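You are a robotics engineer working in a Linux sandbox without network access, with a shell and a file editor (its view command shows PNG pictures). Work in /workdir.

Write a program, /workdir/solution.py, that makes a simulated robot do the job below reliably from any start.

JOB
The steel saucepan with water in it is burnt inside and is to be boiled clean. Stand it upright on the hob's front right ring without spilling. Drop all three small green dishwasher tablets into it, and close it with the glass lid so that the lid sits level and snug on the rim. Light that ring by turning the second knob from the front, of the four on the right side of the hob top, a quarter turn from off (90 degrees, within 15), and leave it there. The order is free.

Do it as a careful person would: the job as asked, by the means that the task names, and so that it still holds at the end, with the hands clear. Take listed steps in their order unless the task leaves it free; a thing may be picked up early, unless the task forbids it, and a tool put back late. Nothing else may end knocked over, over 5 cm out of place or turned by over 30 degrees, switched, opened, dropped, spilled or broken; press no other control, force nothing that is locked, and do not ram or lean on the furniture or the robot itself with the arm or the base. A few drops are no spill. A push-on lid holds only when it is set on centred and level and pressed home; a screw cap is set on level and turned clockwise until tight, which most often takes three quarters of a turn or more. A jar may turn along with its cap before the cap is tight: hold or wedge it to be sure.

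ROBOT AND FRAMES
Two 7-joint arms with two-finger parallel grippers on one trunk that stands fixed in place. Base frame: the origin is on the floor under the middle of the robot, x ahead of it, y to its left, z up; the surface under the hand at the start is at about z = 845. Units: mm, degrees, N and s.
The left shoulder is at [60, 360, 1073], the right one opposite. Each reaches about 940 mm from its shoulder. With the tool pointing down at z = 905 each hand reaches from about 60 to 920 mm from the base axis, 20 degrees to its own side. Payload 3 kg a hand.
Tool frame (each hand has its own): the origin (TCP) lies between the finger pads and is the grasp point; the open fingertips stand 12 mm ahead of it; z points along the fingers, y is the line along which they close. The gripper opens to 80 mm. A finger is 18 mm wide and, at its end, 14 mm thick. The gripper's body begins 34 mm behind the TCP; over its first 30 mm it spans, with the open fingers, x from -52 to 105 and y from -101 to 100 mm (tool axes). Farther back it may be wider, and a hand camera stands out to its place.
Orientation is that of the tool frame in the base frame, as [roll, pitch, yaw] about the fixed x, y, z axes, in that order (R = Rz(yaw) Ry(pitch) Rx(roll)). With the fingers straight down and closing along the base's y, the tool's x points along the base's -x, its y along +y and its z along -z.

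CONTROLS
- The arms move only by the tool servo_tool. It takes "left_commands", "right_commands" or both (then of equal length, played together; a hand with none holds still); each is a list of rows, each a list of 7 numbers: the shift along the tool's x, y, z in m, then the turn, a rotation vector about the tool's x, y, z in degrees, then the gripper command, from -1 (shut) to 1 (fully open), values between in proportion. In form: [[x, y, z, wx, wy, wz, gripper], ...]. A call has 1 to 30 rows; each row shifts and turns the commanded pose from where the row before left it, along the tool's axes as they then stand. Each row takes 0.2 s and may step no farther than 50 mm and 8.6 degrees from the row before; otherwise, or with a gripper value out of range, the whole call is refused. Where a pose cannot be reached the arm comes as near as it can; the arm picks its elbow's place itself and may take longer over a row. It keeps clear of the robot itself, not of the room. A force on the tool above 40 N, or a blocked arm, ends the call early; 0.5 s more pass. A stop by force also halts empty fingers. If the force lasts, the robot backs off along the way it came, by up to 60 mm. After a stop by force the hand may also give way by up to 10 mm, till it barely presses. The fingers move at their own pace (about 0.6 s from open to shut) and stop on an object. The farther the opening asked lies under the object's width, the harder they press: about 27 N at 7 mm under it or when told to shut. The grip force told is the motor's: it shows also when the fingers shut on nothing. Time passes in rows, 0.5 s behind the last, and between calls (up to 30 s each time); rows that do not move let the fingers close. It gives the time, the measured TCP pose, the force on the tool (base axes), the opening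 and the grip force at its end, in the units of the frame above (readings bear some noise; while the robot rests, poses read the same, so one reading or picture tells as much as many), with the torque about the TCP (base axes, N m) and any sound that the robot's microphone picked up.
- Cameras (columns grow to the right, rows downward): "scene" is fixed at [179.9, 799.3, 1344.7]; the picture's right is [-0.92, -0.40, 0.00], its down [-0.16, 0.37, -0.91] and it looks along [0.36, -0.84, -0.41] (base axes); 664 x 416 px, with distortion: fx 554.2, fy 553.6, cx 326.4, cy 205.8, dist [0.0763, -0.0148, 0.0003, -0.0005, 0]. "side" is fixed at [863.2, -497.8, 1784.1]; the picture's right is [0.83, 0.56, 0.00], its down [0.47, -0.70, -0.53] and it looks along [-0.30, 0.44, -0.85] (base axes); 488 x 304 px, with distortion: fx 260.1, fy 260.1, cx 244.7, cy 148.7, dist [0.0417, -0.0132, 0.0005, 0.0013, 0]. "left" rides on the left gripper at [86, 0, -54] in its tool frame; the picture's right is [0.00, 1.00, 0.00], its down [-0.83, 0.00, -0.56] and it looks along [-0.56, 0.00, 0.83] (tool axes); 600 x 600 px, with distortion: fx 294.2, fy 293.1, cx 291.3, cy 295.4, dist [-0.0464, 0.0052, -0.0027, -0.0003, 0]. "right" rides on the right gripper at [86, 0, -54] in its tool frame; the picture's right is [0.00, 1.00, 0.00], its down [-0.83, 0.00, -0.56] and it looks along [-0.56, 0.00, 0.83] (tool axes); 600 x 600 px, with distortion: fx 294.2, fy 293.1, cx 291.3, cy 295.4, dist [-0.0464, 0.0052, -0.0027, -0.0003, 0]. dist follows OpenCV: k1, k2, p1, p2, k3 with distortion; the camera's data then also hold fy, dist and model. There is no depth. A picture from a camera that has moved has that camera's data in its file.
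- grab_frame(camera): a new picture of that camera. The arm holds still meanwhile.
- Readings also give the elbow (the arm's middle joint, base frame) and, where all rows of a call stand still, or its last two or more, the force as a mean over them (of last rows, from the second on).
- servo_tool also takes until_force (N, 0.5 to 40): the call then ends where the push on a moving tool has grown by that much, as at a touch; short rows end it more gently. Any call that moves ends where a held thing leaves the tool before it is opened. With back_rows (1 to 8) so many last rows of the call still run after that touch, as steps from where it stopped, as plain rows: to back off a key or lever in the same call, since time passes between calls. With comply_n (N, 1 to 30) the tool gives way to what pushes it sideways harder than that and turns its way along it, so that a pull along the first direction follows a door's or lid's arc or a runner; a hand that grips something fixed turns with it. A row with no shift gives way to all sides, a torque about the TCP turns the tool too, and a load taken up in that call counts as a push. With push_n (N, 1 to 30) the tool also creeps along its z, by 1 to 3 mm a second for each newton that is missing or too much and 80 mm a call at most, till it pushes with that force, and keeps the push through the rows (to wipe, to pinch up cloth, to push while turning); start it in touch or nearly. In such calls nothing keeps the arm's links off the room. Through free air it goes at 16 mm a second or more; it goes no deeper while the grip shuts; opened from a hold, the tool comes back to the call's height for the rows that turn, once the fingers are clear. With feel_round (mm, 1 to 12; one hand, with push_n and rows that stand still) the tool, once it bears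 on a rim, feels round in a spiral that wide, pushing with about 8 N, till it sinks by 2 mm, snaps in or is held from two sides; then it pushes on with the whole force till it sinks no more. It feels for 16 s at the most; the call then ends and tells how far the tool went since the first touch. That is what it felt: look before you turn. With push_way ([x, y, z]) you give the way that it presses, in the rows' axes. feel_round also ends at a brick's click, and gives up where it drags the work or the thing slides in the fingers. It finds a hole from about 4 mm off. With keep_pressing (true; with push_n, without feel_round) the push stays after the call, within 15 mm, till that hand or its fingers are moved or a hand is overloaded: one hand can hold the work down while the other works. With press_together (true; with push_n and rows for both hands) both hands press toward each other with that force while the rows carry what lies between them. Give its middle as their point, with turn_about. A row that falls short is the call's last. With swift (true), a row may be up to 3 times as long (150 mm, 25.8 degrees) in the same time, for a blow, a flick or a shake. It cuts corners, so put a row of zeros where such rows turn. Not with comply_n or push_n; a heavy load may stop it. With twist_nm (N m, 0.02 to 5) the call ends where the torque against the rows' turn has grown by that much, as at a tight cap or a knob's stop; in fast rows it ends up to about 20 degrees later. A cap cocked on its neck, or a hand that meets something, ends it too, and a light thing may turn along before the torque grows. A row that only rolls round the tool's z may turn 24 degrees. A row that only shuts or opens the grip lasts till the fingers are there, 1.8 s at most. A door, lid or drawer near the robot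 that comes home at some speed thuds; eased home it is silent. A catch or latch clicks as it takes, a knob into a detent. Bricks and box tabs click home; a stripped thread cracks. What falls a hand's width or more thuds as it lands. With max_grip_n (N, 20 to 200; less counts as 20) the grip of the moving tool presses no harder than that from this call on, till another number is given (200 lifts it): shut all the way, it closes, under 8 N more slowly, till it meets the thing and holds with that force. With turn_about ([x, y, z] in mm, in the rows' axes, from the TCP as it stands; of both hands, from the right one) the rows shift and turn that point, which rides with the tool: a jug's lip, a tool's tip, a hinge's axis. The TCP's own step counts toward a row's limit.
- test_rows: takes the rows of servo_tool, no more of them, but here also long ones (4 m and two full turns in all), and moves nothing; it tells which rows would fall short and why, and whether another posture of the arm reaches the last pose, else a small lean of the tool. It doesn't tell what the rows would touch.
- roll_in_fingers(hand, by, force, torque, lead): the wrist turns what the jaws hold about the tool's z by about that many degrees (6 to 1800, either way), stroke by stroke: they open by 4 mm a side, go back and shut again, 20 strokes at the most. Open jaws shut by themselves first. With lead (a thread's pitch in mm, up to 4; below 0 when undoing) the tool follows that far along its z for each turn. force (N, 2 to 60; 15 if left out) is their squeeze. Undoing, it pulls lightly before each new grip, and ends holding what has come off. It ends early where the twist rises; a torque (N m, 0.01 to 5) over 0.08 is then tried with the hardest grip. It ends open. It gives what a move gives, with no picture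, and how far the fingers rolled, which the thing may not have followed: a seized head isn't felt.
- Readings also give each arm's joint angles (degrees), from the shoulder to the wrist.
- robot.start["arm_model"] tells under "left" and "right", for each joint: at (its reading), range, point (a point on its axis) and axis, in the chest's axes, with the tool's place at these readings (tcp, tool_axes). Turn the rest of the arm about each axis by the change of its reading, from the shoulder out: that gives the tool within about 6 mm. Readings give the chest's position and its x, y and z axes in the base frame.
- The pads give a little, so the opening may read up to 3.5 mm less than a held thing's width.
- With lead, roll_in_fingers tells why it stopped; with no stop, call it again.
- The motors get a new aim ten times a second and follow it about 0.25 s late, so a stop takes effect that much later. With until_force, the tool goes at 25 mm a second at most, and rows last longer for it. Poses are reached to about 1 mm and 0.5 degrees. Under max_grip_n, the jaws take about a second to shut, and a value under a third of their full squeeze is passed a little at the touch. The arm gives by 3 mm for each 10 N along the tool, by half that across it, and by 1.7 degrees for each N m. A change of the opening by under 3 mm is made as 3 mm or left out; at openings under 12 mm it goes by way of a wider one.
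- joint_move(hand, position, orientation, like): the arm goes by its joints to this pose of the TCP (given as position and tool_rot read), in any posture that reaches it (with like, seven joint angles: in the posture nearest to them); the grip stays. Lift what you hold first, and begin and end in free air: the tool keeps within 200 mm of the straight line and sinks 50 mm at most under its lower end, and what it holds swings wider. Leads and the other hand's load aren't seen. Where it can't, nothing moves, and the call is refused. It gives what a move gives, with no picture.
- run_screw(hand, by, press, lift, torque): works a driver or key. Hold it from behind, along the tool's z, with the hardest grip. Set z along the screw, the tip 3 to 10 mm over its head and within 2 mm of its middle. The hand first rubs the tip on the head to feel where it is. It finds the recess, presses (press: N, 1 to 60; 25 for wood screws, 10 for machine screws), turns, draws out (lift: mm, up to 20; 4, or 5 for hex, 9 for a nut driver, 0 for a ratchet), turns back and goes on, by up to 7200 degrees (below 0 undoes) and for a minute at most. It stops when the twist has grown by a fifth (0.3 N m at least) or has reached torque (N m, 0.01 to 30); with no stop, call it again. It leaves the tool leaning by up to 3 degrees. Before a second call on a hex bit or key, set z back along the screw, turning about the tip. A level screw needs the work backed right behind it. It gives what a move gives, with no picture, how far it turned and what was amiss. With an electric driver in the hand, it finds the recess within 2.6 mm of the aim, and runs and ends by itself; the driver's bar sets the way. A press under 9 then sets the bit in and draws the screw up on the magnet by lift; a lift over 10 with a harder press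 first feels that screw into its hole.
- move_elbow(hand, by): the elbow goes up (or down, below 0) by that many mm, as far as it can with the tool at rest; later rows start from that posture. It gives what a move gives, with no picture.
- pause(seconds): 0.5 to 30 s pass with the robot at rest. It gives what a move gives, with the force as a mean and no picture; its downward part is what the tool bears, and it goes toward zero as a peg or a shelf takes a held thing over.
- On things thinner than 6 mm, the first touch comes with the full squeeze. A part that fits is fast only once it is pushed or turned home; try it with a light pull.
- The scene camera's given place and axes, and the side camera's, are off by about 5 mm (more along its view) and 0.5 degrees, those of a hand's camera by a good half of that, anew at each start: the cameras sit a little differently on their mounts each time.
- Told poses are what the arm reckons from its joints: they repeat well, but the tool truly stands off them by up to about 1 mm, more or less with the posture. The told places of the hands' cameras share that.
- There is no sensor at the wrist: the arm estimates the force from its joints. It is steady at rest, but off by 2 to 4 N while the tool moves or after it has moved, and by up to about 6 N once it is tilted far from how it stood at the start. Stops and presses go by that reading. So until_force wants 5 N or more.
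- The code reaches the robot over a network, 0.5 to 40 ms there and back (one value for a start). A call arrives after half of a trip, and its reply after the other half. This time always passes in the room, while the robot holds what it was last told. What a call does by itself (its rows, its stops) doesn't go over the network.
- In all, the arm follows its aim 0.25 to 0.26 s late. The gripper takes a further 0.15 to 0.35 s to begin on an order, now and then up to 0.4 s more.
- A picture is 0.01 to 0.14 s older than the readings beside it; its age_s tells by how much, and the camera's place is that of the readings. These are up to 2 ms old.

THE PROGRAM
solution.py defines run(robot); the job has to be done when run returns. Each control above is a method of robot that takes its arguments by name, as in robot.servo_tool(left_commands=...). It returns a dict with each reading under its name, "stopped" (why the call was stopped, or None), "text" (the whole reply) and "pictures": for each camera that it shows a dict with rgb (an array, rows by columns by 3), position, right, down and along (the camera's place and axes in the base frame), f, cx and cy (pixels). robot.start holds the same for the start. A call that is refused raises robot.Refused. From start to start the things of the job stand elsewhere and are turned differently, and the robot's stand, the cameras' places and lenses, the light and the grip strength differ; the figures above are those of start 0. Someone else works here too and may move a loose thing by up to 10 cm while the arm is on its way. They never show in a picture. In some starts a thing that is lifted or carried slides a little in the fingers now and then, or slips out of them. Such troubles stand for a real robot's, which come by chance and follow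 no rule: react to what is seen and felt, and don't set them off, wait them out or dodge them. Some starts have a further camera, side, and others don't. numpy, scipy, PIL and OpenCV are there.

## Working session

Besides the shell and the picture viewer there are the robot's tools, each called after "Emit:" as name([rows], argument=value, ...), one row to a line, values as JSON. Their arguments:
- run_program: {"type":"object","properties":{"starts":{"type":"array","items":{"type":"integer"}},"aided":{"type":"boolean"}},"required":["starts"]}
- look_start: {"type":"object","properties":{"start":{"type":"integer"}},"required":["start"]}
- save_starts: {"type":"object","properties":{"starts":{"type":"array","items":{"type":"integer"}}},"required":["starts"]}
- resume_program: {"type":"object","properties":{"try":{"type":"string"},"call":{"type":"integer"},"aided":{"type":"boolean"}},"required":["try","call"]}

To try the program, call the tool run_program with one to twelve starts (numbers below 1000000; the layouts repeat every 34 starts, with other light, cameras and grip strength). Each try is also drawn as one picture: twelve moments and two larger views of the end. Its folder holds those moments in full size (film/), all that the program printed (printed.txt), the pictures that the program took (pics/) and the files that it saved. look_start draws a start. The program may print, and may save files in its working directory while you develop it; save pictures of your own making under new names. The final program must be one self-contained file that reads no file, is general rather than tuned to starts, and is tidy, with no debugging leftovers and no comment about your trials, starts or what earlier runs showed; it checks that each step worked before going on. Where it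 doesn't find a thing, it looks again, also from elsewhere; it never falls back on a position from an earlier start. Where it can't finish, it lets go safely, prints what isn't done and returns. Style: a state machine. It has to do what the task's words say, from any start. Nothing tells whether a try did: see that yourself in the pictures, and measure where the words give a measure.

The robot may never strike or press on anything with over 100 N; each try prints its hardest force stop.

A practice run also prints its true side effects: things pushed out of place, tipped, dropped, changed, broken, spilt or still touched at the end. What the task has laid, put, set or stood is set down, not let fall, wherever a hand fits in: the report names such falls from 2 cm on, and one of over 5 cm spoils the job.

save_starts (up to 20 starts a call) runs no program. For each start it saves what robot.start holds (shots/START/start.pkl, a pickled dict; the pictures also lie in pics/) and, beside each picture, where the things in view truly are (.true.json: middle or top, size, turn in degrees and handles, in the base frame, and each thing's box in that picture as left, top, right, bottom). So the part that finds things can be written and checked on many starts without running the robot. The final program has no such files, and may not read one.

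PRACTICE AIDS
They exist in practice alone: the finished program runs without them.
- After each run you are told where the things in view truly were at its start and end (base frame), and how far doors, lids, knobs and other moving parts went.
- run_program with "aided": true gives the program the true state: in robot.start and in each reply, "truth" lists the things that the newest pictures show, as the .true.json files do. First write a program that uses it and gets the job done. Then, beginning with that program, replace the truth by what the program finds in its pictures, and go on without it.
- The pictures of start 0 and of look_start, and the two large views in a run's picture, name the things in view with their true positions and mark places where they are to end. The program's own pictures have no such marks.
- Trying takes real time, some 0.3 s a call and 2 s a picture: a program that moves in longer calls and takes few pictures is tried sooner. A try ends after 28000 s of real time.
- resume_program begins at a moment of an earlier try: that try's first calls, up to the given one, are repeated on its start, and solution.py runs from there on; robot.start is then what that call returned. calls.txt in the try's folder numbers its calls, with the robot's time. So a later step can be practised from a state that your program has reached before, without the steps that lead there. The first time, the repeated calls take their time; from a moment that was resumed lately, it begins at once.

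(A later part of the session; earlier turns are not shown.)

Emit:
run_program(starts=[121,97,1003,2017,3055,4096,5150,6022,7777,8123,9001,12345])

```text
start 121: the program ran to its end; ended at 234 s after 114 calls; force stops 0; side effects: none; picture: runs/025_start121/film.png
truly, at the start (base frame, mm): saucepan middle [569.0, -273.0, 894.0], turned 174.0 degrees; front right ring top [643.0, 347.0, 893.0], turned -90.0 degrees; dishwasher tablet middle [550.0, -86.0, 852.0], turned 93.0 degrees; dishwasher tablet middle [612.0, -114.0, 852.0], turned 74.0 degrees; dishwasher tablet middle [390.0, -107.0, 852.0], turned 162.0 degrees; saucepan lid middle [700.0, 29.0, 894.0], turned -90.0 degrees; front right hob knob middle [724.0, 174.0, 864.0], turned to 0.0 degrees (shut 0.0, open 160.0); front left hob knob middle [643.0, 174.0, 864.0], turned to 0.0 degrees (shut 0.0, open 160.0); medium burner cap middle [643.0, 347.0, 878.0], turned -90.0 degrees
truly, at the end (base frame, mm): saucepan middle [592.0, 272.0, 942.0], turned -124.0 degrees; front right ring top [643.0, 347.0, 893.0], turned -90.0 degrees; dishwasher tablet middle [680.0, 351.0, 905.0], turned 75.0 degrees; dishwasher tablet middle [617.0, 395.0, 905.0], turned 141.0 degrees; dishwasher tablet middle [613.0, 333.0, 905.0], turned 139.0 degrees; saucepan lid middle [639.0, 341.0, 1009.0], turned -87.0 degrees; front right hob knob middle [724.0, 174.0, 864.0], turned to 89.2 degrees (shut 0.0, open 160.0); large burner cap middle [641.0, 577.0, 878.0], turned -90.0 degrees; mug middle [690.0, -560.0, 892.0], turned -120.0 degrees; medium burner cap middle [643.0, 347.0, 878.0], turned -90.0 degrees; cereal bowl middle [700.0, -730.0, 879.0], turned -90.0 degrees; pan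 support middle [762.0, 574.0, 871.0], turned -90.0 degrees
truly, parts that move: front right hob knob turns from 0 (shut) to 160 (open) degrees: 0 at the start, 0 to 89.2 on the way, 89.2 at the end; front left hob knob turns from 0 (shut) to 160 (open) degrees: 0 at the start, 0 to 0 on the way, 0 at the end; back left hob knob turns from 0 (shut) to 160 (open) degrees: 0 at the start, 0 to 0 on the way, 0 at the end; oven temperature dial turns from 0 (shut) to 260 (open) degrees: 0 at the start, 0 to 0 on the way, 0 at the end; back right hob knob turns from 0 (shut) to 160 (open) degrees: 0 at the start, 0 to 0 on the way, 0 at the end; top drawer slides from 0 (shut) to 475 (open) mm: 0 at the start, 0 to 0 on the way, 0 at the end; oven mode dial turns from 0 (shut) to 200 (open) degrees: 0 at the start, 0 to 0 on the way, 0 at the end; second drawer slides from 0 (shut) to 475 (open) mm: 0 at the start, 0 to 0 on the way, 0 at the end
The job is done.

start 97: the program ran to its end; ended at 214 s after 103 calls; force stops 0; side effects: none; picture: runs/025_start97/film.png
truly, at the start (base frame, mm): saucepan middle [600.0, -333.0, 894.0], turned -90.0 degrees; front right ring top [593.0, 297.0, 893.0], turned -90.0 degrees; dishwasher tablet middle [427.0, 232.0, 852.0], turned 175.0 degrees; dishwasher tablet middle [493.0, 14.0, 852.0], turned -54.0 degrees; dishwasher tablet middle [377.0, -145.0, 852.0], turned 38.0 degrees; saucepan lid middle [650.0, -21.0, 894.0], turned -90.0 degrees; front right hob knob middle [674.0, 124.0, 864.0], turned to 0.0 degrees (shut 0.0, open 160.0); front left hob knob middle [593.0, 124.0, 864.0], turned to 0.0 degrees (shut 0.0, open 160.0); medium burner cap middle [593.0, 297.0, 878.0], turned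 -90.0 degrees; pan support middle [712.0, 298.0, 871.0], turned -90.0 degrees; back left hob knob middle [754.0, 124.0, 864.0], turned to 0.0 degrees (shut 0.0, open 160.0); steel trivet middle [651.0, -21.0, 855.0], turned -90.0 degrees; back right hob knob middle [834.0, 124.0, 864.0], turned to 0.0 degrees (shut 0.0, open 160.0)
truly, at the end (base frame, mm): saucepan middle [542.0, 227.0, 942.0], turned -126.0 degrees; front right ring top [593.0, 297.0, 893.0], turned -90.0 degrees; dishwasher tablet middle [582.0, 284.0, 905.0], turned 68.0 degrees; dishwasher tablet middle [637.0, 267.0, 911.0], turned -88.0 degrees; dishwasher tablet middle [572.0, 341.0, 905.0], turned 14.0 degrees; saucepan lid middle [592.0, 294.0, 1009.0], turned -90.0 degrees; front right hob knob middle [674.0, 124.0, 864.0], turned to 89.7 degrees (shut 0.0, open 160.0); large burner cap middle [591.0, 527.0, 878.0], turned -90.0 degrees; mug middle [640.0, -610.0, 892.0], turned -120.0 degrees; pan support middle [712.0, 524.0, 871.0], turned -90.0 degrees; medium burner cap middle [593.0, 297.0, 878.0], turned -90.0 degrees; oven timer dial middle [419.0, 567.0, 756.0], turned to 0.0 degrees (shut 0.0, open 270.0); cereal bowl middle [650.0, -780.0, 879.0], turned -90.0 degrees; oven mode dial middle [419.0, 403.0, 756.0], turned to 0.0 degrees (shut 0.0, open 200.0)
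truly, parts that move: front right hob knob turns from 0 (shut) to 160 (open) degrees: 0 at the start, 0 to 89.7 on the way, 89.7 at the end; front left hob knob turns from 0 (shut) to 160 (open) degrees: 0 at the start, 0 to 0 on the way, 0 at the end; back left hob knob turns from 0 (shut) to 160 (open) degrees: 0 at the start, 0 to 0 on the way, 0 at the end; back right hob knob turns from 0 (shut) to 160 (open) degrees: 0 at the start, 0 to 0 on the way, 0 at the end; ignition button slides from 0 (shut) to 3 (open) mm: -0 at the start, -0 to -0 on the way, -0 at the end; oven timer dial turns from 0 (shut) to 270 (open) degrees: 0 at the start, 0 to 0 on the way, 0 at the end; oven mode dial turns from 0 (shut) to 200 (open) degrees: 0 at the start, 0 to 0 on the way, 0 at the end; top drawer slides from 0 (shut) to 475 (open) mm: 0 at the start, 0 to 0 on the way, 0 at the end
The job is done.

start 1003: the program ran to its end; ended at 236 s after 113 calls; force stops 0; side effects: none; picture: runs/025_start1003/film.png
truly, at the start (base frame, mm): saucepan middle [575.0, -249.0, 894.0], turned -180.0 degrees; front right ring top [643.0, 347.0, 893.0], turned -90.0 degrees; dishwasher tablet middle [485.0, 18.0, 852.0], turned -21.0 degrees; dishwasher tablet middle [531.0, -87.0, 852.0], turned -66.0 degrees; dishwasher tablet middle [472.0, -91.0, 852.0], turned -92.0 degrees; saucepan lid middle [700.0, 29.0, 894.0], turned -90.0 degrees; front right hob knob middle [724.0, 174.0, 864.0], turned to 0.0 degrees (shut 0.0, open 160.0); front left hob knob middle [643.0, 174.0, 864.0], turned to 0.0 degrees (shut 0.0, open 160.0); medium burner cap middle [643.0, 347.0, 878.0], turned -90.0 degrees; steel trivet middle [701.0, 29.0, 855.0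], turned -90.0 degrees
truly, at the end (base frame, mm): saucepan middle [591.0, 273.0, 942.0], turned -124.0 degrees; front right ring top [643.0, 347.0, 893.0], turned -90.0 degrees; dishwasher tablet middle [632.0, 326.0, 905.0], turned -34.0 degrees; dishwasher tablet middle [634.0, 380.0, 905.0], turned 113.0 degrees; dishwasher tablet middle [680.0, 345.0, 905.0], turned -94.0 degrees; saucepan lid middle [639.0, 342.0, 1009.0], turned -90.0 degrees; front right hob knob middle [724.0, 174.0, 864.0], turned to 89.8 degrees (shut 0.0, open 160.0); large burner cap middle [641.0, 577.0, 878.0], turned -90.0 degrees; mug middle [690.0, -560.0, 892.0], turned -120.0 degrees; medium burner cap middle [643.0, 347.0, 878.0], turned -90.0 degrees; oven mode dial middle [469.0, 453.0, 756.0], turned to 0.0 degrees (shut 0.0, open 200.0); cereal bowl middle [700.0, -730.0, 879.0], turned -90.0 degrees; pan support middle [762.0, 575.0, 871.0], turned -90.0 degrees; oven temperature dial middle [469.0, 386.0, 756.0], turned to 0.0 degrees (shut 0.0, open 260.0)
truly, parts that move: front right hob knob turns from 0 (shut) to 160 (open) degrees: 0 at the start, 0 to 89.8 on the way, 89.8 at the end; front left hob knob turns from 0 (shut) to 160 (open) degrees: 0 at the start, 0 to 0 on the way, 0 at the end; back left hob knob turns from 0 (shut) to 160 (open) degrees: 0 at the start, 0 to 0 on the way, 0 at the end; oven temperature dial turns from 0 (shut) to 260 (open) degrees: 0 at the start, 0 to 0 on the way, 0 at the end; back right hob knob turns from 0 (shut) to 160 (open) degrees: 0 at the start, 0 to 0 on the way, 0 at the end; oven mode dial turns from 0 (shut) to 200 (open) degrees: 0 at the start, 0 to 0 on the way, 0 at the end; top drawer slides from 0 (shut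) to 475 (open) mm: 0 at the start, 0 to 0 on the way, 0 at the end; second drawer slides from 0 (shut) to 475 (open) mm: 0 at the start, 0 to 0 on the way, 0 at the end
The job is done.

start 2017: the program ran to its end; ended at 214 s after 103 calls; force stops 0; side effects: none; picture: runs/025_start2017/film.png
truly, at the start (base frame, mm): saucepan middle [600.0, -383.0, 894.0], turned -90.0 degrees; front right ring top [593.0, 247.0, 893.0], turned -90.0 degrees; dishwasher tablet middle [427.0, -138.0, 852.0], turned -31.0 degrees; dishwasher tablet middle [447.0, -284.0, 852.0], turned 165.0 degrees; dishwasher tablet middle [384.0, -353.0, 852.0], turned -76.0 degrees; saucepan lid middle [650.0, -71.0, 894.0], turned -90.0 degrees; front right hob knob middle [674.0, 74.0, 864.0], turned to 0.0 degrees (shut 0.0, open 160.0); front left hob knob middle [593.0, 74.0, 864.0], turned to 0.0 degrees (shut 0.0, open 160.0); medium burner cap middle [593.0, 247.0, 878.0], turned -90.0 degrees
truly, at the end (base frame, mm): saucepan middle [546.0, 182.0, 942.0], turned -125.0 degrees; front right ring top [593.0, 247.0, 893.0], turned -90.0 degrees; dishwasher tablet middle [571.0, 222.0, 905.0], turned -31.0 degrees; dishwasher tablet middle [571.0, 297.0, 905.0], turned 121.0 degrees; dishwasher tablet middle [632.0, 245.0, 905.0], turned -91.0 degrees; saucepan lid middle [594.0, 250.0, 1009.0], turned -90.0 degrees; front right hob knob middle [674.0, 74.0, 864.0], turned to 89.3 degrees (shut 0.0, open 160.0); mug middle [640.0, -660.0, 892.0], turned -120.0 degrees; pan support middle [712.0, 475.0, 871.0], turned -90.0 degrees; medium burner cap middle [593.0, 247.0, 878.0], turned -90.0 degrees
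truly, parts that move: front right hob knob turns from 0 (shut) to 160 (open) degrees: 0 at the start, 0 to 89.3 on the way, 89.3 at the end; front left hob knob turns from 0 (shut) to 160 (open) degrees: 0 at the start, 0 to 0 on the way, 0 at the end; back left hob knob turns from 0 (shut) to 160 (open) degrees: 0 at the start, 0 to 0 on the way, 0 at the end; back right hob knob turns from 0 (shut) to 160 (open) degrees: 0 at the start, 0 to 0 on the way, 0 at the end; third drawer slides from 0 (shut) to 475 (open) mm: 0 at the start, 0 to 0 on the way, 0 at the end; ignition button slides from 0 (shut) to 3 (open) mm: -0 at the start, -0 to -0 on the way, -0 at the end
The job is done.

start 3055: the program ran to its end; ended at 218 s after 103 calls; force stops 0; side effects: none; picture: runs/025_start3055/film.png
truly, at the start (base frame, mm): saucepan middle [600.0, -333.0, 894.0], turned -90.0 degrees; front right ring top [593.0, 297.0, 893.0], turned -90.0 degrees; dishwasher tablet middle [427.0, 232.0, 852.0], turned 175.0 degrees; dishwasher tablet middle [493.0, 14.0, 852.0], turned -54.0 degrees; dishwasher tablet middle [377.0, -145.0, 852.0], turned 38.0 degrees; saucepan lid middle [650.0, -21.0, 894.0], turned -90.0 degrees; front right hob knob middle [674.0, 124.0, 864.0], turned to 0.0 degrees (shut 0.0, open 160.0); medium burner cap middle [593.0, 297.0, 878.0], turned -90.0 degrees; front left hob knob middle [593.0, 124.0, 864.0], turned to 0.0 degrees (shut 0.0, open 160.0); pan support middle [712.0, 298.0, 871.0], turned -90.0 degrees; steel trivet middle [651.0, -21.0, 855.0], turned -90.0 degrees; back left hob knob middle [754.0, 124.0, 864.0], turned to 0.0 degrees (shut 0.0, open 160.0)
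truly, at the end (base frame, mm): saucepan middle [541.0, 226.0, 942.0], turned -125.0 degrees; front right ring top [593.0, 297.0, 893.0], turned -90.0 degrees; dishwasher tablet middle [574.0, 271.0, 905.0], turned 55.0 degrees; dishwasher tablet middle [627.0, 289.0, 905.0], turned -89.0 degrees; dishwasher tablet middle [593.0, 335.0, 905.0], turned 16.0 degrees; saucepan lid middle [590.0, 294.0, 1009.0], turned -90.0 degrees; front right hob knob middle [674.0, 124.0, 864.0], turned to 89.4 degrees (shut 0.0, open 160.0); large burner cap middle [591.0, 527.0, 878.0], turned -90.0 degrees; mug middle [640.0, -610.0, 892.0], turned -120.0 degrees; pan support middle [712.0, 524.0, 871.0], turned -90.0 degrees; medium burner cap middle [593.0, 297.0, 878.0], turned -90.0 degrees; cereal bowl middle [650.0, -780.0, 879.0], turned -90.0 degrees
truly, parts that move: front right hob knob turns from 0 (shut) to 160 (open) degrees: 0 at the start, 0 to 89.4 on the way, 89.4 at the end; front left hob knob turns from 0 (shut) to 160 (open) degrees: 0 at the start, 0 to 0 on the way, 0 at the end; back left hob knob turns from 0 (shut) to 160 (open) degrees: 0 at the start, 0 to 0 on the way, 0 at the end; hood visor slides from 0 (shut) to 140 (open) mm: 0 at the start, 0 to 0 on the way, 0 at the end; back right hob knob turns from 0 (shut) to 160 (open) degrees: 0 at the start, 0 to 0 on the way, 0 at the end; ignition button slides from 0 (shut) to 3 (open) mm: -0 at the start, -0 to -0 on the way, -0 at the end; oven door turns from 0 (shut) to 88 (open) degrees: -0 at the start, -0 to -0 on the way, -0 at the end
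The job is done.

start 4096: the program ran to its end; ended at 235 s after 113 calls; force stops 0; side effects: none; picture: runs/025_start4096/film.png
truly, at the start (base frame, mm): saucepan middle [564.0, -388.0, 894.0], turned -172.0 degrees; front right ring top [643.0, 247.0, 893.0], turned -90.0 degrees; dishwasher tablet middle [483.0, -22.0, 852.0], turned 63.0 degrees; dishwasher tablet middle [423.0, -213.0, 852.0], turned 61.0 degrees; dishwasher tablet middle [555.0, -141.0, 852.0], turned -170.0 degrees; saucepan lid middle [700.0, -71.0, 894.0], turned -90.0 degrees; front right hob knob middle [724.0, 74.0, 864.0], turned to 0.0 degrees (shut 0.0, open 160.0); front left hob knob middle [643.0, 74.0, 864.0], turned to 0.0 degrees (shut 0.0, open 160.0); medium burner cap middle [643.0, 247.0, 878.0], turned -90.0 degrees; steel trivet middle [701.0, -71.0, 855.0], turned -90.0 degrees; back left hob knob middle [804.0, 74.0, 864.0], turned to 0.0 degrees (shut 0.0, open 160.0); pan support middle [762.0, 248.0, 871.0], turned -90.0 degrees
truly, at the end (base frame, mm): saucepan middle [591.0, 178.0, 942.0], turned -125.0 degrees; front right ring top [643.0, 247.0, 893.0], turned -90.0 degrees; dishwasher tablet middle [627.0, 223.0, 905.0], turned 145.0 degrees; dishwasher tablet middle [684.0, 257.0, 905.0], turned 78.0 degrees; dishwasher tablet middle [636.0, 294.0, 905.0], turned -71.0 degrees; saucepan lid middle [639.0, 246.0, 1009.0], turned -90.0 degrees; front right hob knob middle [724.0, 74.0, 864.0], turned to 89.1 degrees (shut 0.0, open 160.0); large burner cap middle [641.0, 477.0, 878.0], turned -90.0 degrees; mug middle [690.0, -660.0, 892.0], turned -120.0 degrees; pan support middle [762.0, 475.0, 871.0], turned -90.0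 degrees
truly, parts that move: front right hob knob turns from 0 (shut) to 160 (open) degrees: 0 at the start, 0 to 89.1 on the way, 89.1 at the end; front left hob knob turns from 0 (shut) to 160 (open) degrees: 0 at the start, 0 to 0 on the way, 0 at the end; back left hob knob turns from 0 (shut) to 160 (open) degrees: 0 at the start, 0 to 0 on the way, 0 at the end; oven temperature dial turns from 0 (shut) to 260 (open) degrees: 0 at the start, 0 to 0 on the way, 0 at the end; oven mode dial turns from 0 (shut) to 200 (open) degrees: 0 at the start, 0 to 0 on the way, 0 at the end; back right hob knob turns from 0 (shut) to 160 (open) degrees: 0 at the start, 0 to 0 on the way, 0 at the end; top drawer slides from 0 (shut) to 475 (open) mm: 0 at the start, 0 to 0 on the way, 0 at the end; second drawer slides from 0 (shut) to 475 (open) mm: 0 at the start, 0 to 0 on the way, 0 at the end
The job is done.

start 5150: the program ran to its end; ended at 231 s after 113 calls; force stops 0; side effects: none; picture: runs/025_start5150/film.png
truly, at the start (base frame, mm): saucepan middle [564.0, -388.0, 894.0], turned -172.0 degrees; front right ring top [643.0, 247.0, 893.0], turned -90.0 degrees; dishwasher tablet middle [483.0, -22.0, 852.0], turned 63.0 degrees; dishwasher tablet middle [423.0, -213.0, 852.0], turned 61.0 degrees; dishwasher tablet middle [555.0, -141.0, 852.0], turned -170.0 degrees; saucepan lid middle [700.0, -71.0, 894.0], turned -90.0 degrees; front right hob knob middle [724.0, 74.0, 864.0], turned to 0.0 degrees (shut 0.0, open 160.0); front left hob knob middle [643.0, 74.0, 864.0], turned to 0.0 degrees (shut 0.0, open 160.0); medium burner cap middle [643.0, 247.0, 878.0], turned -90.0 degrees; pan support middle [762.0,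 248.0, 871.0], turned -90.0 degrees; steel trivet middle [701.0, -71.0, 855.0], turned -90.0 degrees; back left hob knob middle [804.0, 74.0, 864.0], turned to 0.0 degrees (shut 0.0, open 160.0)
truly, at the end (base frame, mm): saucepan middle [591.0, 176.0, 942.0], turned -125.0 degrees; front right ring top [643.0, 247.0, 893.0], turned -90.0 degrees; dishwasher tablet middle [616.0, 225.0, 905.0], turned 141.0 degrees; dishwasher tablet middle [685.0, 245.0, 905.0], turned 85.0 degrees; dishwasher tablet middle [627.0, 286.0, 905.0], turned -68.0 degrees; saucepan lid middle [640.0, 243.0, 1009.0], turned -90.0 degrees; front right hob knob middle [724.0, 74.0, 864.0], turned to 89.8 degrees (shut 0.0, open 160.0); large burner cap middle [641.0, 477.0, 878.0], turned -90.0 degrees; mug middle [690.0, -660.0, 892.0], turned -120.0 degrees; pan support middle [762.0, 475.0, 871.0], turned -90.0 degrees
truly, parts that move: front right hob knob turns from 0 (shut) to 160 (open) degrees: 0 at the start, 0 to 89.8 on the way, 89.8 at the end; front left hob knob turns from 0 (shut) to 160 (open) degrees: 0 at the start, 0 to 0 on the way, 0 at the end; back left hob knob turns from 0 (shut) to 160 (open) degrees: 0 at the start, 0 to 0 on the way, 0 at the end; oven temperature dial turns from 0 (shut) to 260 (open) degrees: 0 at the start, 0 to 0 on the way, 0 at the end; oven mode dial turns from 0 (shut) to 200 (open) degrees: 0 at the start, 0 to 0 on the way, 0 at the end; hood visor slides from 0 (shut) to 140 (open) mm: 0 at the start, 0 to 0 on the way, 0 at the end; back right hob knob turns from 0 (shut) to 160 (open) degrees: 0 at the start, 0 to 0 on the way, 0 at the end; ignition button slides from 0 (shut) to 3 (open) mm: -0 at the start, -0 to -0 on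 the way, -0 at the end
The job is done.

start 6022: the program ran to its end; ended at 238 s after 112 calls; force stops 0; side effects: none; picture: runs/025_start6022/film.png
truly, at the start (base frame, mm): saucepan middle [650.0, -383.0, 894.0], turned -90.0 degrees; front right ring top [643.0, 247.0, 893.0], turned -90.0 degrees; dishwasher tablet middle [558.0, -77.0, 852.0], turned 78.0 degrees; dishwasher tablet middle [477.0, -192.0, 852.0], turned 24.0 degrees; dishwasher tablet middle [473.0, -301.0, 852.0], turned -159.0 degrees; saucepan lid middle [700.0, -71.0, 894.0], turned -90.0 degrees; front right hob knob middle [724.0, 74.0, 864.0], turned to 0.0 degrees (shut 0.0, open 160.0); front left hob knob middle [643.0, 74.0, 864.0], turned to 0.0 degrees (shut 0.0, open 160.0); medium burner cap middle [643.0, 247.0, 878.0], turned -90.0 degrees; steel trivet middle [701.0, -71.0, 855.0], turned -90.0 degrees
truly, at the end (base frame, mm): saucepan middle [589.0, 175.0, 942.0], turned -125.0 degrees; front right ring top [643.0, 247.0, 893.0], turned -90.0 degrees; dishwasher tablet middle [633.0, 203.0, 905.0], turned -42.0 degrees; dishwasher tablet middle [679.0, 230.0, 905.0], turned -103.0 degrees; dishwasher tablet middle [618.0, 290.0, 905.0], turned 107.0 degrees; saucepan lid middle [637.0, 242.0, 1009.0], turned -90.0 degrees; front right hob knob middle [724.0, 74.0, 864.0], turned to 88.8 degrees (shut 0.0, open 160.0); large burner cap middle [641.0, 477.0, 878.0], turned -90.0 degrees; mug middle [690.0, -660.0, 892.0], turned -120.0 degrees; pan support middle [762.0, 475.0, 871.0], turned -90.0 degrees
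truly, parts that move: front right hob knob turns from 0 (shut) to 160 (open) degrees: 0 at the start, 0 to 88.8 on the way, 88.8 at the end; front left hob knob turns from 0 (shut) to 160 (open) degrees: 0 at the start, 0 to 0 on the way, 0 at the end; oven temperature dial turns from 0 (shut) to 260 (open) degrees: 0 at the start, 0 to 0 on the way, 0 at the end; oven mode dial turns from 0 (shut) to 200 (open) degrees: 0 at the start, 0 to 0 on the way, 0 at the end; back left hob knob turns from 0 (shut) to 160 (open) degrees: 0 at the start, 0 to 0 on the way, 0 at the end; hood visor slides from 0 (shut) to 140 (open) mm: 0 at the start, 0 to 0 on the way, 0 at the end; back right hob knob turns from 0 (shut) to 160 (open) degrees: 0 at the start, 0 to 0 on the way, 0 at the end; top drawer slides from 0 (shut) to 475 (open) mm: 0 at the start, 0 to 0 on the way, 0 at the end
The job is done.

start 7777: the program ran to its end; ended at 210 s after 103 calls; force stops 0; side effects: none; picture: runs/025_start7777/film.png
truly, at the start (base frame, mm): saucepan middle [550.0, -383.0, 894.0], turned -90.0 degrees; front right ring top [543.0, 247.0, 893.0], turned -90.0 degrees; dishwasher tablet middle [416.0, 4.0, 852.0], turned 25.0 degrees; dishwasher tablet middle [382.0, -252.0, 852.0], turned 124.0 degrees; dishwasher tablet middle [416.0, -317.0, 852.0], turned -161.0 degrees; saucepan lid middle [600.0, -71.0, 894.0], turned -90.0 degrees; front right hob knob middle [624.0, 74.0, 864.0], turned to 0.0 degrees (shut 0.0, open 160.0); front left hob knob middle [543.0, 74.0, 864.0], turned to 0.0 degrees (shut 0.0, open 160.0); medium burner cap middle [543.0, 247.0, 878.0], turned -90.0 degrees; kettle lid middle [854.0, -284.0, 982.0],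 turned 110.0 degrees; hood visor middle [723.0, 319.0, 1523.0], slid to 0.0 (shut 0.0, open 140.0); back left hob knob middle [704.0, 74.0, 864.0], turned to 0.0 degrees (shut 0.0, open 160.0); pan support middle [662.0, 248.0, 871.0], turned -90.0 degrees; steel trivet middle [601.0, -71.0, 855.0], turned -90.0 degrees; stove kettle middle [860.0, -300.0, 957.0], turned 110.0 degrees
truly, at the end (base frame, mm): saucepan middle [496.0, 179.0, 942.0], turned -126.0 degrees; front right ring top [543.0, 247.0, 893.0], turned -90.0 degrees; dishwasher tablet middle [536.0, 223.0, 905.0], turned -36.0 degrees; dishwasher tablet middle [612.0, 240.0, 911.0], turned -88.0 degrees; dishwasher tablet middle [528.0, 287.0, 905.0], turned 118.0 degrees; saucepan lid middle [546.0, 247.0, 1009.0], turned -76.0 degrees; front right hob knob middle [624.0, 74.0, 864.0], turned to 89.2 degrees (shut 0.0, open 160.0); mug middle [590.0, -660.0, 892.0], turned -120.0 degrees; pan support middle [662.0, 475.0, 871.0], turned -90.0 degrees; medium burner cap middle [543.0, 247.0, 878.0], turned -90.0 degrees; cereal bowl middle [600.0, -830.0, 879.0], turned -90.0 degrees
truly, parts that move: front right hob knob turns from 0 (shut) to 160 (open) degrees: 0 at the start, 0 to 89.2 on the way, 89.2 at the end; front left hob knob turns from 0 (shut) to 160 (open) degrees: 0 at the start, 0 to 0 on the way, 0 at the end; hood visor slides from 0 (shut) to 140 (open) mm: 0 at the start, 0 to 0 on the way, 0 at the end; back left hob knob turns from 0 (shut) to 160 (open) degrees: 0 at the start, 0 to 0 on the way, 0 at the end; back right hob knob turns from 0 (shut) to 160 (open) degrees: 0 at the start, 0 to 0 on the way, 0 at the end; oven temperature dial turns from 0 (shut)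 to 260 (open) degrees: 0 at the start, 0 to 0 on the way, 0 at the end; oven mode dial turns from 0 (shut) to 200 (open) degrees: 0 at the start, 0 to 0 on the way, 0 at the end; third drawer slides from 0 (shut) to 475 (open) mm: 0 at the start, 0 to 0 on the way, 0 at the end
The job is done.

start 8123: the program ran to its end; ended at 437 s after 205 calls; force stops 0; side effects: none; picture: runs/025_start8123/film.png
truly, at the start (base frame, mm): saucepan middle [415.0, -363.0, 894.0], turned -97.0 degrees; front right ring top [593.0, 297.0, 893.0], turned -90.0 degrees; dishwasher tablet middle [435.0, -75.0, 852.0], turned 86.0 degrees; dishwasher tablet middle [640.0, -177.0, 852.0], turned -11.0 degrees; dishwasher tablet middle [438.0, 0.0, 852.0], turned 138.0 degrees; saucepan lid middle [650.0, -21.0, 894.0], turned -90.0 degrees; front right hob knob middle [674.0, 124.0, 864.0], turned to 0.0 degrees (shut 0.0, open 160.0); medium burner cap middle [593.0, 297.0, 878.0], turned -90.0 degrees; front left hob knob middle [593.0, 124.0, 864.0], turned to 0.0 degrees (shut 0.0, open 160.0); pan support middle [712.0, 298.0, 871.0], turned -90.0 degrees; back left hob knob middle [754.0, 124.0, 864.0], turned to 0.0 degrees (shut 0.0, open 160.0); small burner cap middle [834.0, 301.0, 878.0], turned -90.0 degrees; back right hob knob middle [834.0, 124.0, 864.0], turned to 0.0 degrees (shut 0.0, open 160.0); steel trivet middle [651.0, -21.0, 855.0], turned -90.0 degrees
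truly, at the end (base frame, mm): saucepan middle [541.0, 225.0, 942.0], turned -125.0 degrees; front right ring top [593.0, 297.0, 893.0], turned -90.0 degrees; dishwasher tablet middle [528.0, 268.0, 905.0], turned 25.0 degrees; dishwasher tablet middle [587.0, 228.0, 905.0], turned -91.0 degrees; dishwasher tablet middle [555.0, 244.0, 905.0], turned 146.0 degrees; saucepan lid middle [590.0, 293.0, 1009.0], turned -86.0 degrees; front right hob knob middle [674.0, 124.0, 864.0], turned to 89.3 degrees (shut 0.0, open 160.0); mug middle [640.0, -610.0, 892.0], turned -120.0 degrees; pan support middle [712.0, 524.0, 871.0], turned -90.0 degrees; medium burner cap middle [593.0, 297.0, 878.0], turned -90.0 degrees; cereal bowl middle [650.0, -780.0, 879.0], turned -90.0 degrees
truly, parts that move: front right hob knob turns from 0 (shut) to 160 (open) degrees: 0 at the start, 0 to 89.3 on the way, 89.3 at the end; front left hob knob turns from 0 (shut) to 160 (open) degrees: 0 at the start, 0 to 0 on the way, 0 at the end; back left hob knob turns from 0 (shut) to 160 (open) degrees: 0 at the start, 0 to 0 on the way, 0 at the end; back right hob knob turns from 0 (shut) to 160 (open) degrees: 0 at the start, 0 to 0 on the way, 0 at the end; ignition button slides from 0 (shut) to 3 (open) mm: -0 at the start, -0 to -0 on the way, -0 at the end; oven mode dial turns from 0 (shut) to 200 (open) degrees: 0 at the start, 0 to 0 on the way, 0 at the end; oven temperature dial turns from 0 (shut) to 260 (open) degrees: 0 at the start, 0 to 0 on the way, 0 at the end
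carry_pan: stopped in row 7 (right hand): the held thing left the tool; the commanded pose is now the measured one
carry_pan: stopped in row 4 (right hand): the held thing left the tool; the commanded pose is now the measured one
carry_pan: stopped in row 4 (right hand): the held thing left the tool; the commanded pose is now the measured one
The job is done.

start 9001: the program ran to its end; ended at 361 s after 171 calls; force stops 0; side effects: none; picture: runs/025_start9001/film.png
truly, at the start (base frame, mm): saucepan middle [550.0, -383.0, 894.0], turned -90.0 degrees; front right ring top [543.0, 247.0, 893.0], turned -90.0 degrees; dishwasher tablet middle [416.0, 4.0, 852.0], turned 25.0 degrees; dishwasher tablet middle [382.0, -252.0, 852.0], turned 124.0 degrees; dishwasher tablet middle [416.0, -317.0, 852.0], turned -161.0 degrees; saucepan lid middle [600.0, -71.0, 894.0], turned -90.0 degrees; front right hob knob middle [624.0, 74.0, 864.0], turned to 0.0 degrees (shut 0.0, open 160.0); medium burner cap middle [543.0, 247.0, 878.0], turned -90.0 degrees; pan support middle [662.0, 248.0, 871.0], turned -90.0 degrees; front left hob knob middle [543.0, 74.0, 864.0], turned to 0.0 degrees (shut 0.0, open 160.0); steel trivet middle [601.0, -71.0, 855.0], turned -90.0 degrees; kettle lid middle [854.0, -284.0, 982.0], turned 110.0 degrees; back left hob knob middle [704.0, 74.0, 864.0], turned to 0.0 degrees (shut 0.0, open 160.0); small burner cap middle [784.0, 251.0, 878.0], turned -90.0 degrees
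truly, at the end (base frame, mm): saucepan middle [497.0, 182.0, 942.0], turned -125.0 degrees; front right ring top [543.0, 247.0, 893.0], turned -90.0 degrees; dishwasher tablet middle [564.0, 277.0, 905.0], turned -20.0 degrees; dishwasher tablet middle [614.0, 266.0, 911.0], turned -89.0 degrees; dishwasher tablet middle [569.0, 309.0, 905.0], turned 70.0 degrees; saucepan lid middle [546.0, 248.0, 1009.0], turned -75.0 degrees; front right hob knob middle [624.0, 74.0, 864.0], turned to 90.1 degrees (shut 0.0, open 160.0); large burner cap middle [541.0, 477.0, 878.0], turned -90.0 degrees; mug middle [590.0, -660.0, 892.0], turned -120.0 degrees; pan support middle [662.0, 475.0, 871.0], turned -90.0 degrees; medium burner cap middle [543.0, 247.0, 878.0], turned -90.0 degrees; cereal bowl middle [600.0, -830.0, 879.0], turned -90.0 degrees
truly, parts that move: front right hob knob turns from 0 (shut) to 160 (open) degrees: 0 at the start, 0 to 90.1 on the way, 90.1 at the end; front left hob knob turns from 0 (shut) to 160 (open) degrees: 0 at the start, 0 to 0 on the way, 0 at the end; back left hob knob turns from 0 (shut) to 160 (open) degrees: 0 at the start, 0 to 0 on the way, 0 at the end; top drawer slides from 0 (shut) to 475 (open) mm: 0 at the start, 0 to 0 on the way, 0 at the end; back right hob knob turns from 0 (shut) to 160 (open) degrees: 0 at the start, 0 to 0 on the way, 0 at the end; second drawer slides from 0 (shut) to 475 (open) mm: 0 at the start, 0 to 0 on the way, 0 at the end; third drawer slides from 0 (shut) to 475 (open) mm: 0 at the start, 0 to 0 on the way, 0 at the end; ignition button slides from 0 (shut) to 3 (open) mm: -0 at the start, -0 to -0 on the way, -0 at the end
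carry_pan: the left hand does not hold the pan's rim: its fingers are 10 mm apart
carry_pan: stopped in row 7 (left hand): the held thing left the tool; the commanded pose is now the measured one
The job is done.

start 12345: the program ran to its end; ended at 220 s after 103 calls; force stops 0; side effects: none; picture: runs/025_start12345/film.png
truly, at the start (base frame, mm): saucepan middle [550.0, -333.0, 894.0], turned -90.0 degrees; front right ring top [543.0, 297.0, 893.0], turned -90.0 degrees; dishwasher tablet middle [361.0, -128.0, 852.0], turned -179.0 degrees; dishwasher tablet middle [310.0, -174.0, 852.0], turned -118.0 degrees; dishwasher tablet middle [293.0, -260.0, 852.0], turned -164.0 degrees; saucepan lid middle [600.0, -21.0, 894.0], turned -90.0 degrees; front right hob knob middle [624.0, 124.0, 864.0], turned to 0.0 degrees (shut 0.0, open 160.0); front left hob knob middle [543.0, 124.0, 864.0], turned to 0.0 degrees (shut 0.0, open 160.0); kettle lid middle [854.0, -234.0, 982.0], turned 110.0 degrees; steel trivet middle [601.0, -21.0, 855.0], turned -90.0 degrees; back left hob knob middle [704.0, 124.0, 864.0], turned to 0.0 degrees (shut 0.0, open 160.0); medium burner cap middle [543.0, 297.0, 878.0], turned -90.0 degrees; stove kettle middle [860.0, -250.0, 957.0], turned 110.0 degrees; mug middle [590.0, -610.0, 892.0], turned -120.0 degrees; pan support middle [662.0, 298.0, 871.0], turned -90.0 degrees; back right hob knob middle [784.0, 124.0, 864.0], turned to 0.0 degrees (shut 0.0, open 160.0)
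truly, at the end (base frame, mm): saucepan middle [493.0, 227.0, 942.0], turned -126.0 degrees; front right ring top [543.0, 297.0, 893.0], turned -90.0 degrees; dishwasher tablet middle [496.0, 306.0, 905.0], turned -115.0 degrees; dishwasher tablet middle [578.0, 289.0, 905.0], turned 165.0 degrees; dishwasher tablet middle [519.0, 271.0, 905.0], turned -102.0 degrees; saucepan lid middle [543.0, 294.0, 1009.0], turned -90.0 degrees; front right hob knob middle [624.0, 124.0, 864.0], turned to 89.5 degrees (shut 0.0, open 160.0); mug middle [590.0, -610.0, 892.0], turned -120.0 degrees; pan support middle [662.0, 525.0, 871.0], turned -90.0 degrees; medium burner cap middle [543.0, 297.0, 878.0], turned -90.0 degrees; cereal bowl middle [600.0, -780.0, 879.0], turned -90.0 degrees
truly, parts that move: front right hob knob turns from 0 (shut) to 160 (open) degrees: 0 at the start, 0 to 89.5 on the way, 89.5 at the end; front left hob knob turns from 0 (shut) to 160 (open) degrees: 0 at the start, 0 to 0 on the way, 0 at the end; back left hob knob turns from 0 (shut) to 160 (open) degrees: 0 at the start, 0 to 0 on the way, 0 at the end; back right hob knob turns from 0 (shut) to 160 (open) degrees: 0 at the start, 0 to 0 on the way, 0 at the end; ignition button slides from 0 (shut) to 3 (open) mm: -0 at the start, -0 to -0 on the way, -0 at the end; top drawer slides from 0 (shut) to 475 (open) mm: 0 at the start, 0 to 0 on the way, 0 at the end; second drawer slides from 0 (shut) to 475 (open) mm: 0 at the start, 0 to 0 on the way, 0 at the end; oven temperature dial turns from 0 (shut) to 260 (open) degrees: 0 at the start, 0 to 0 on the way, 0 at the end
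The job is done.
```

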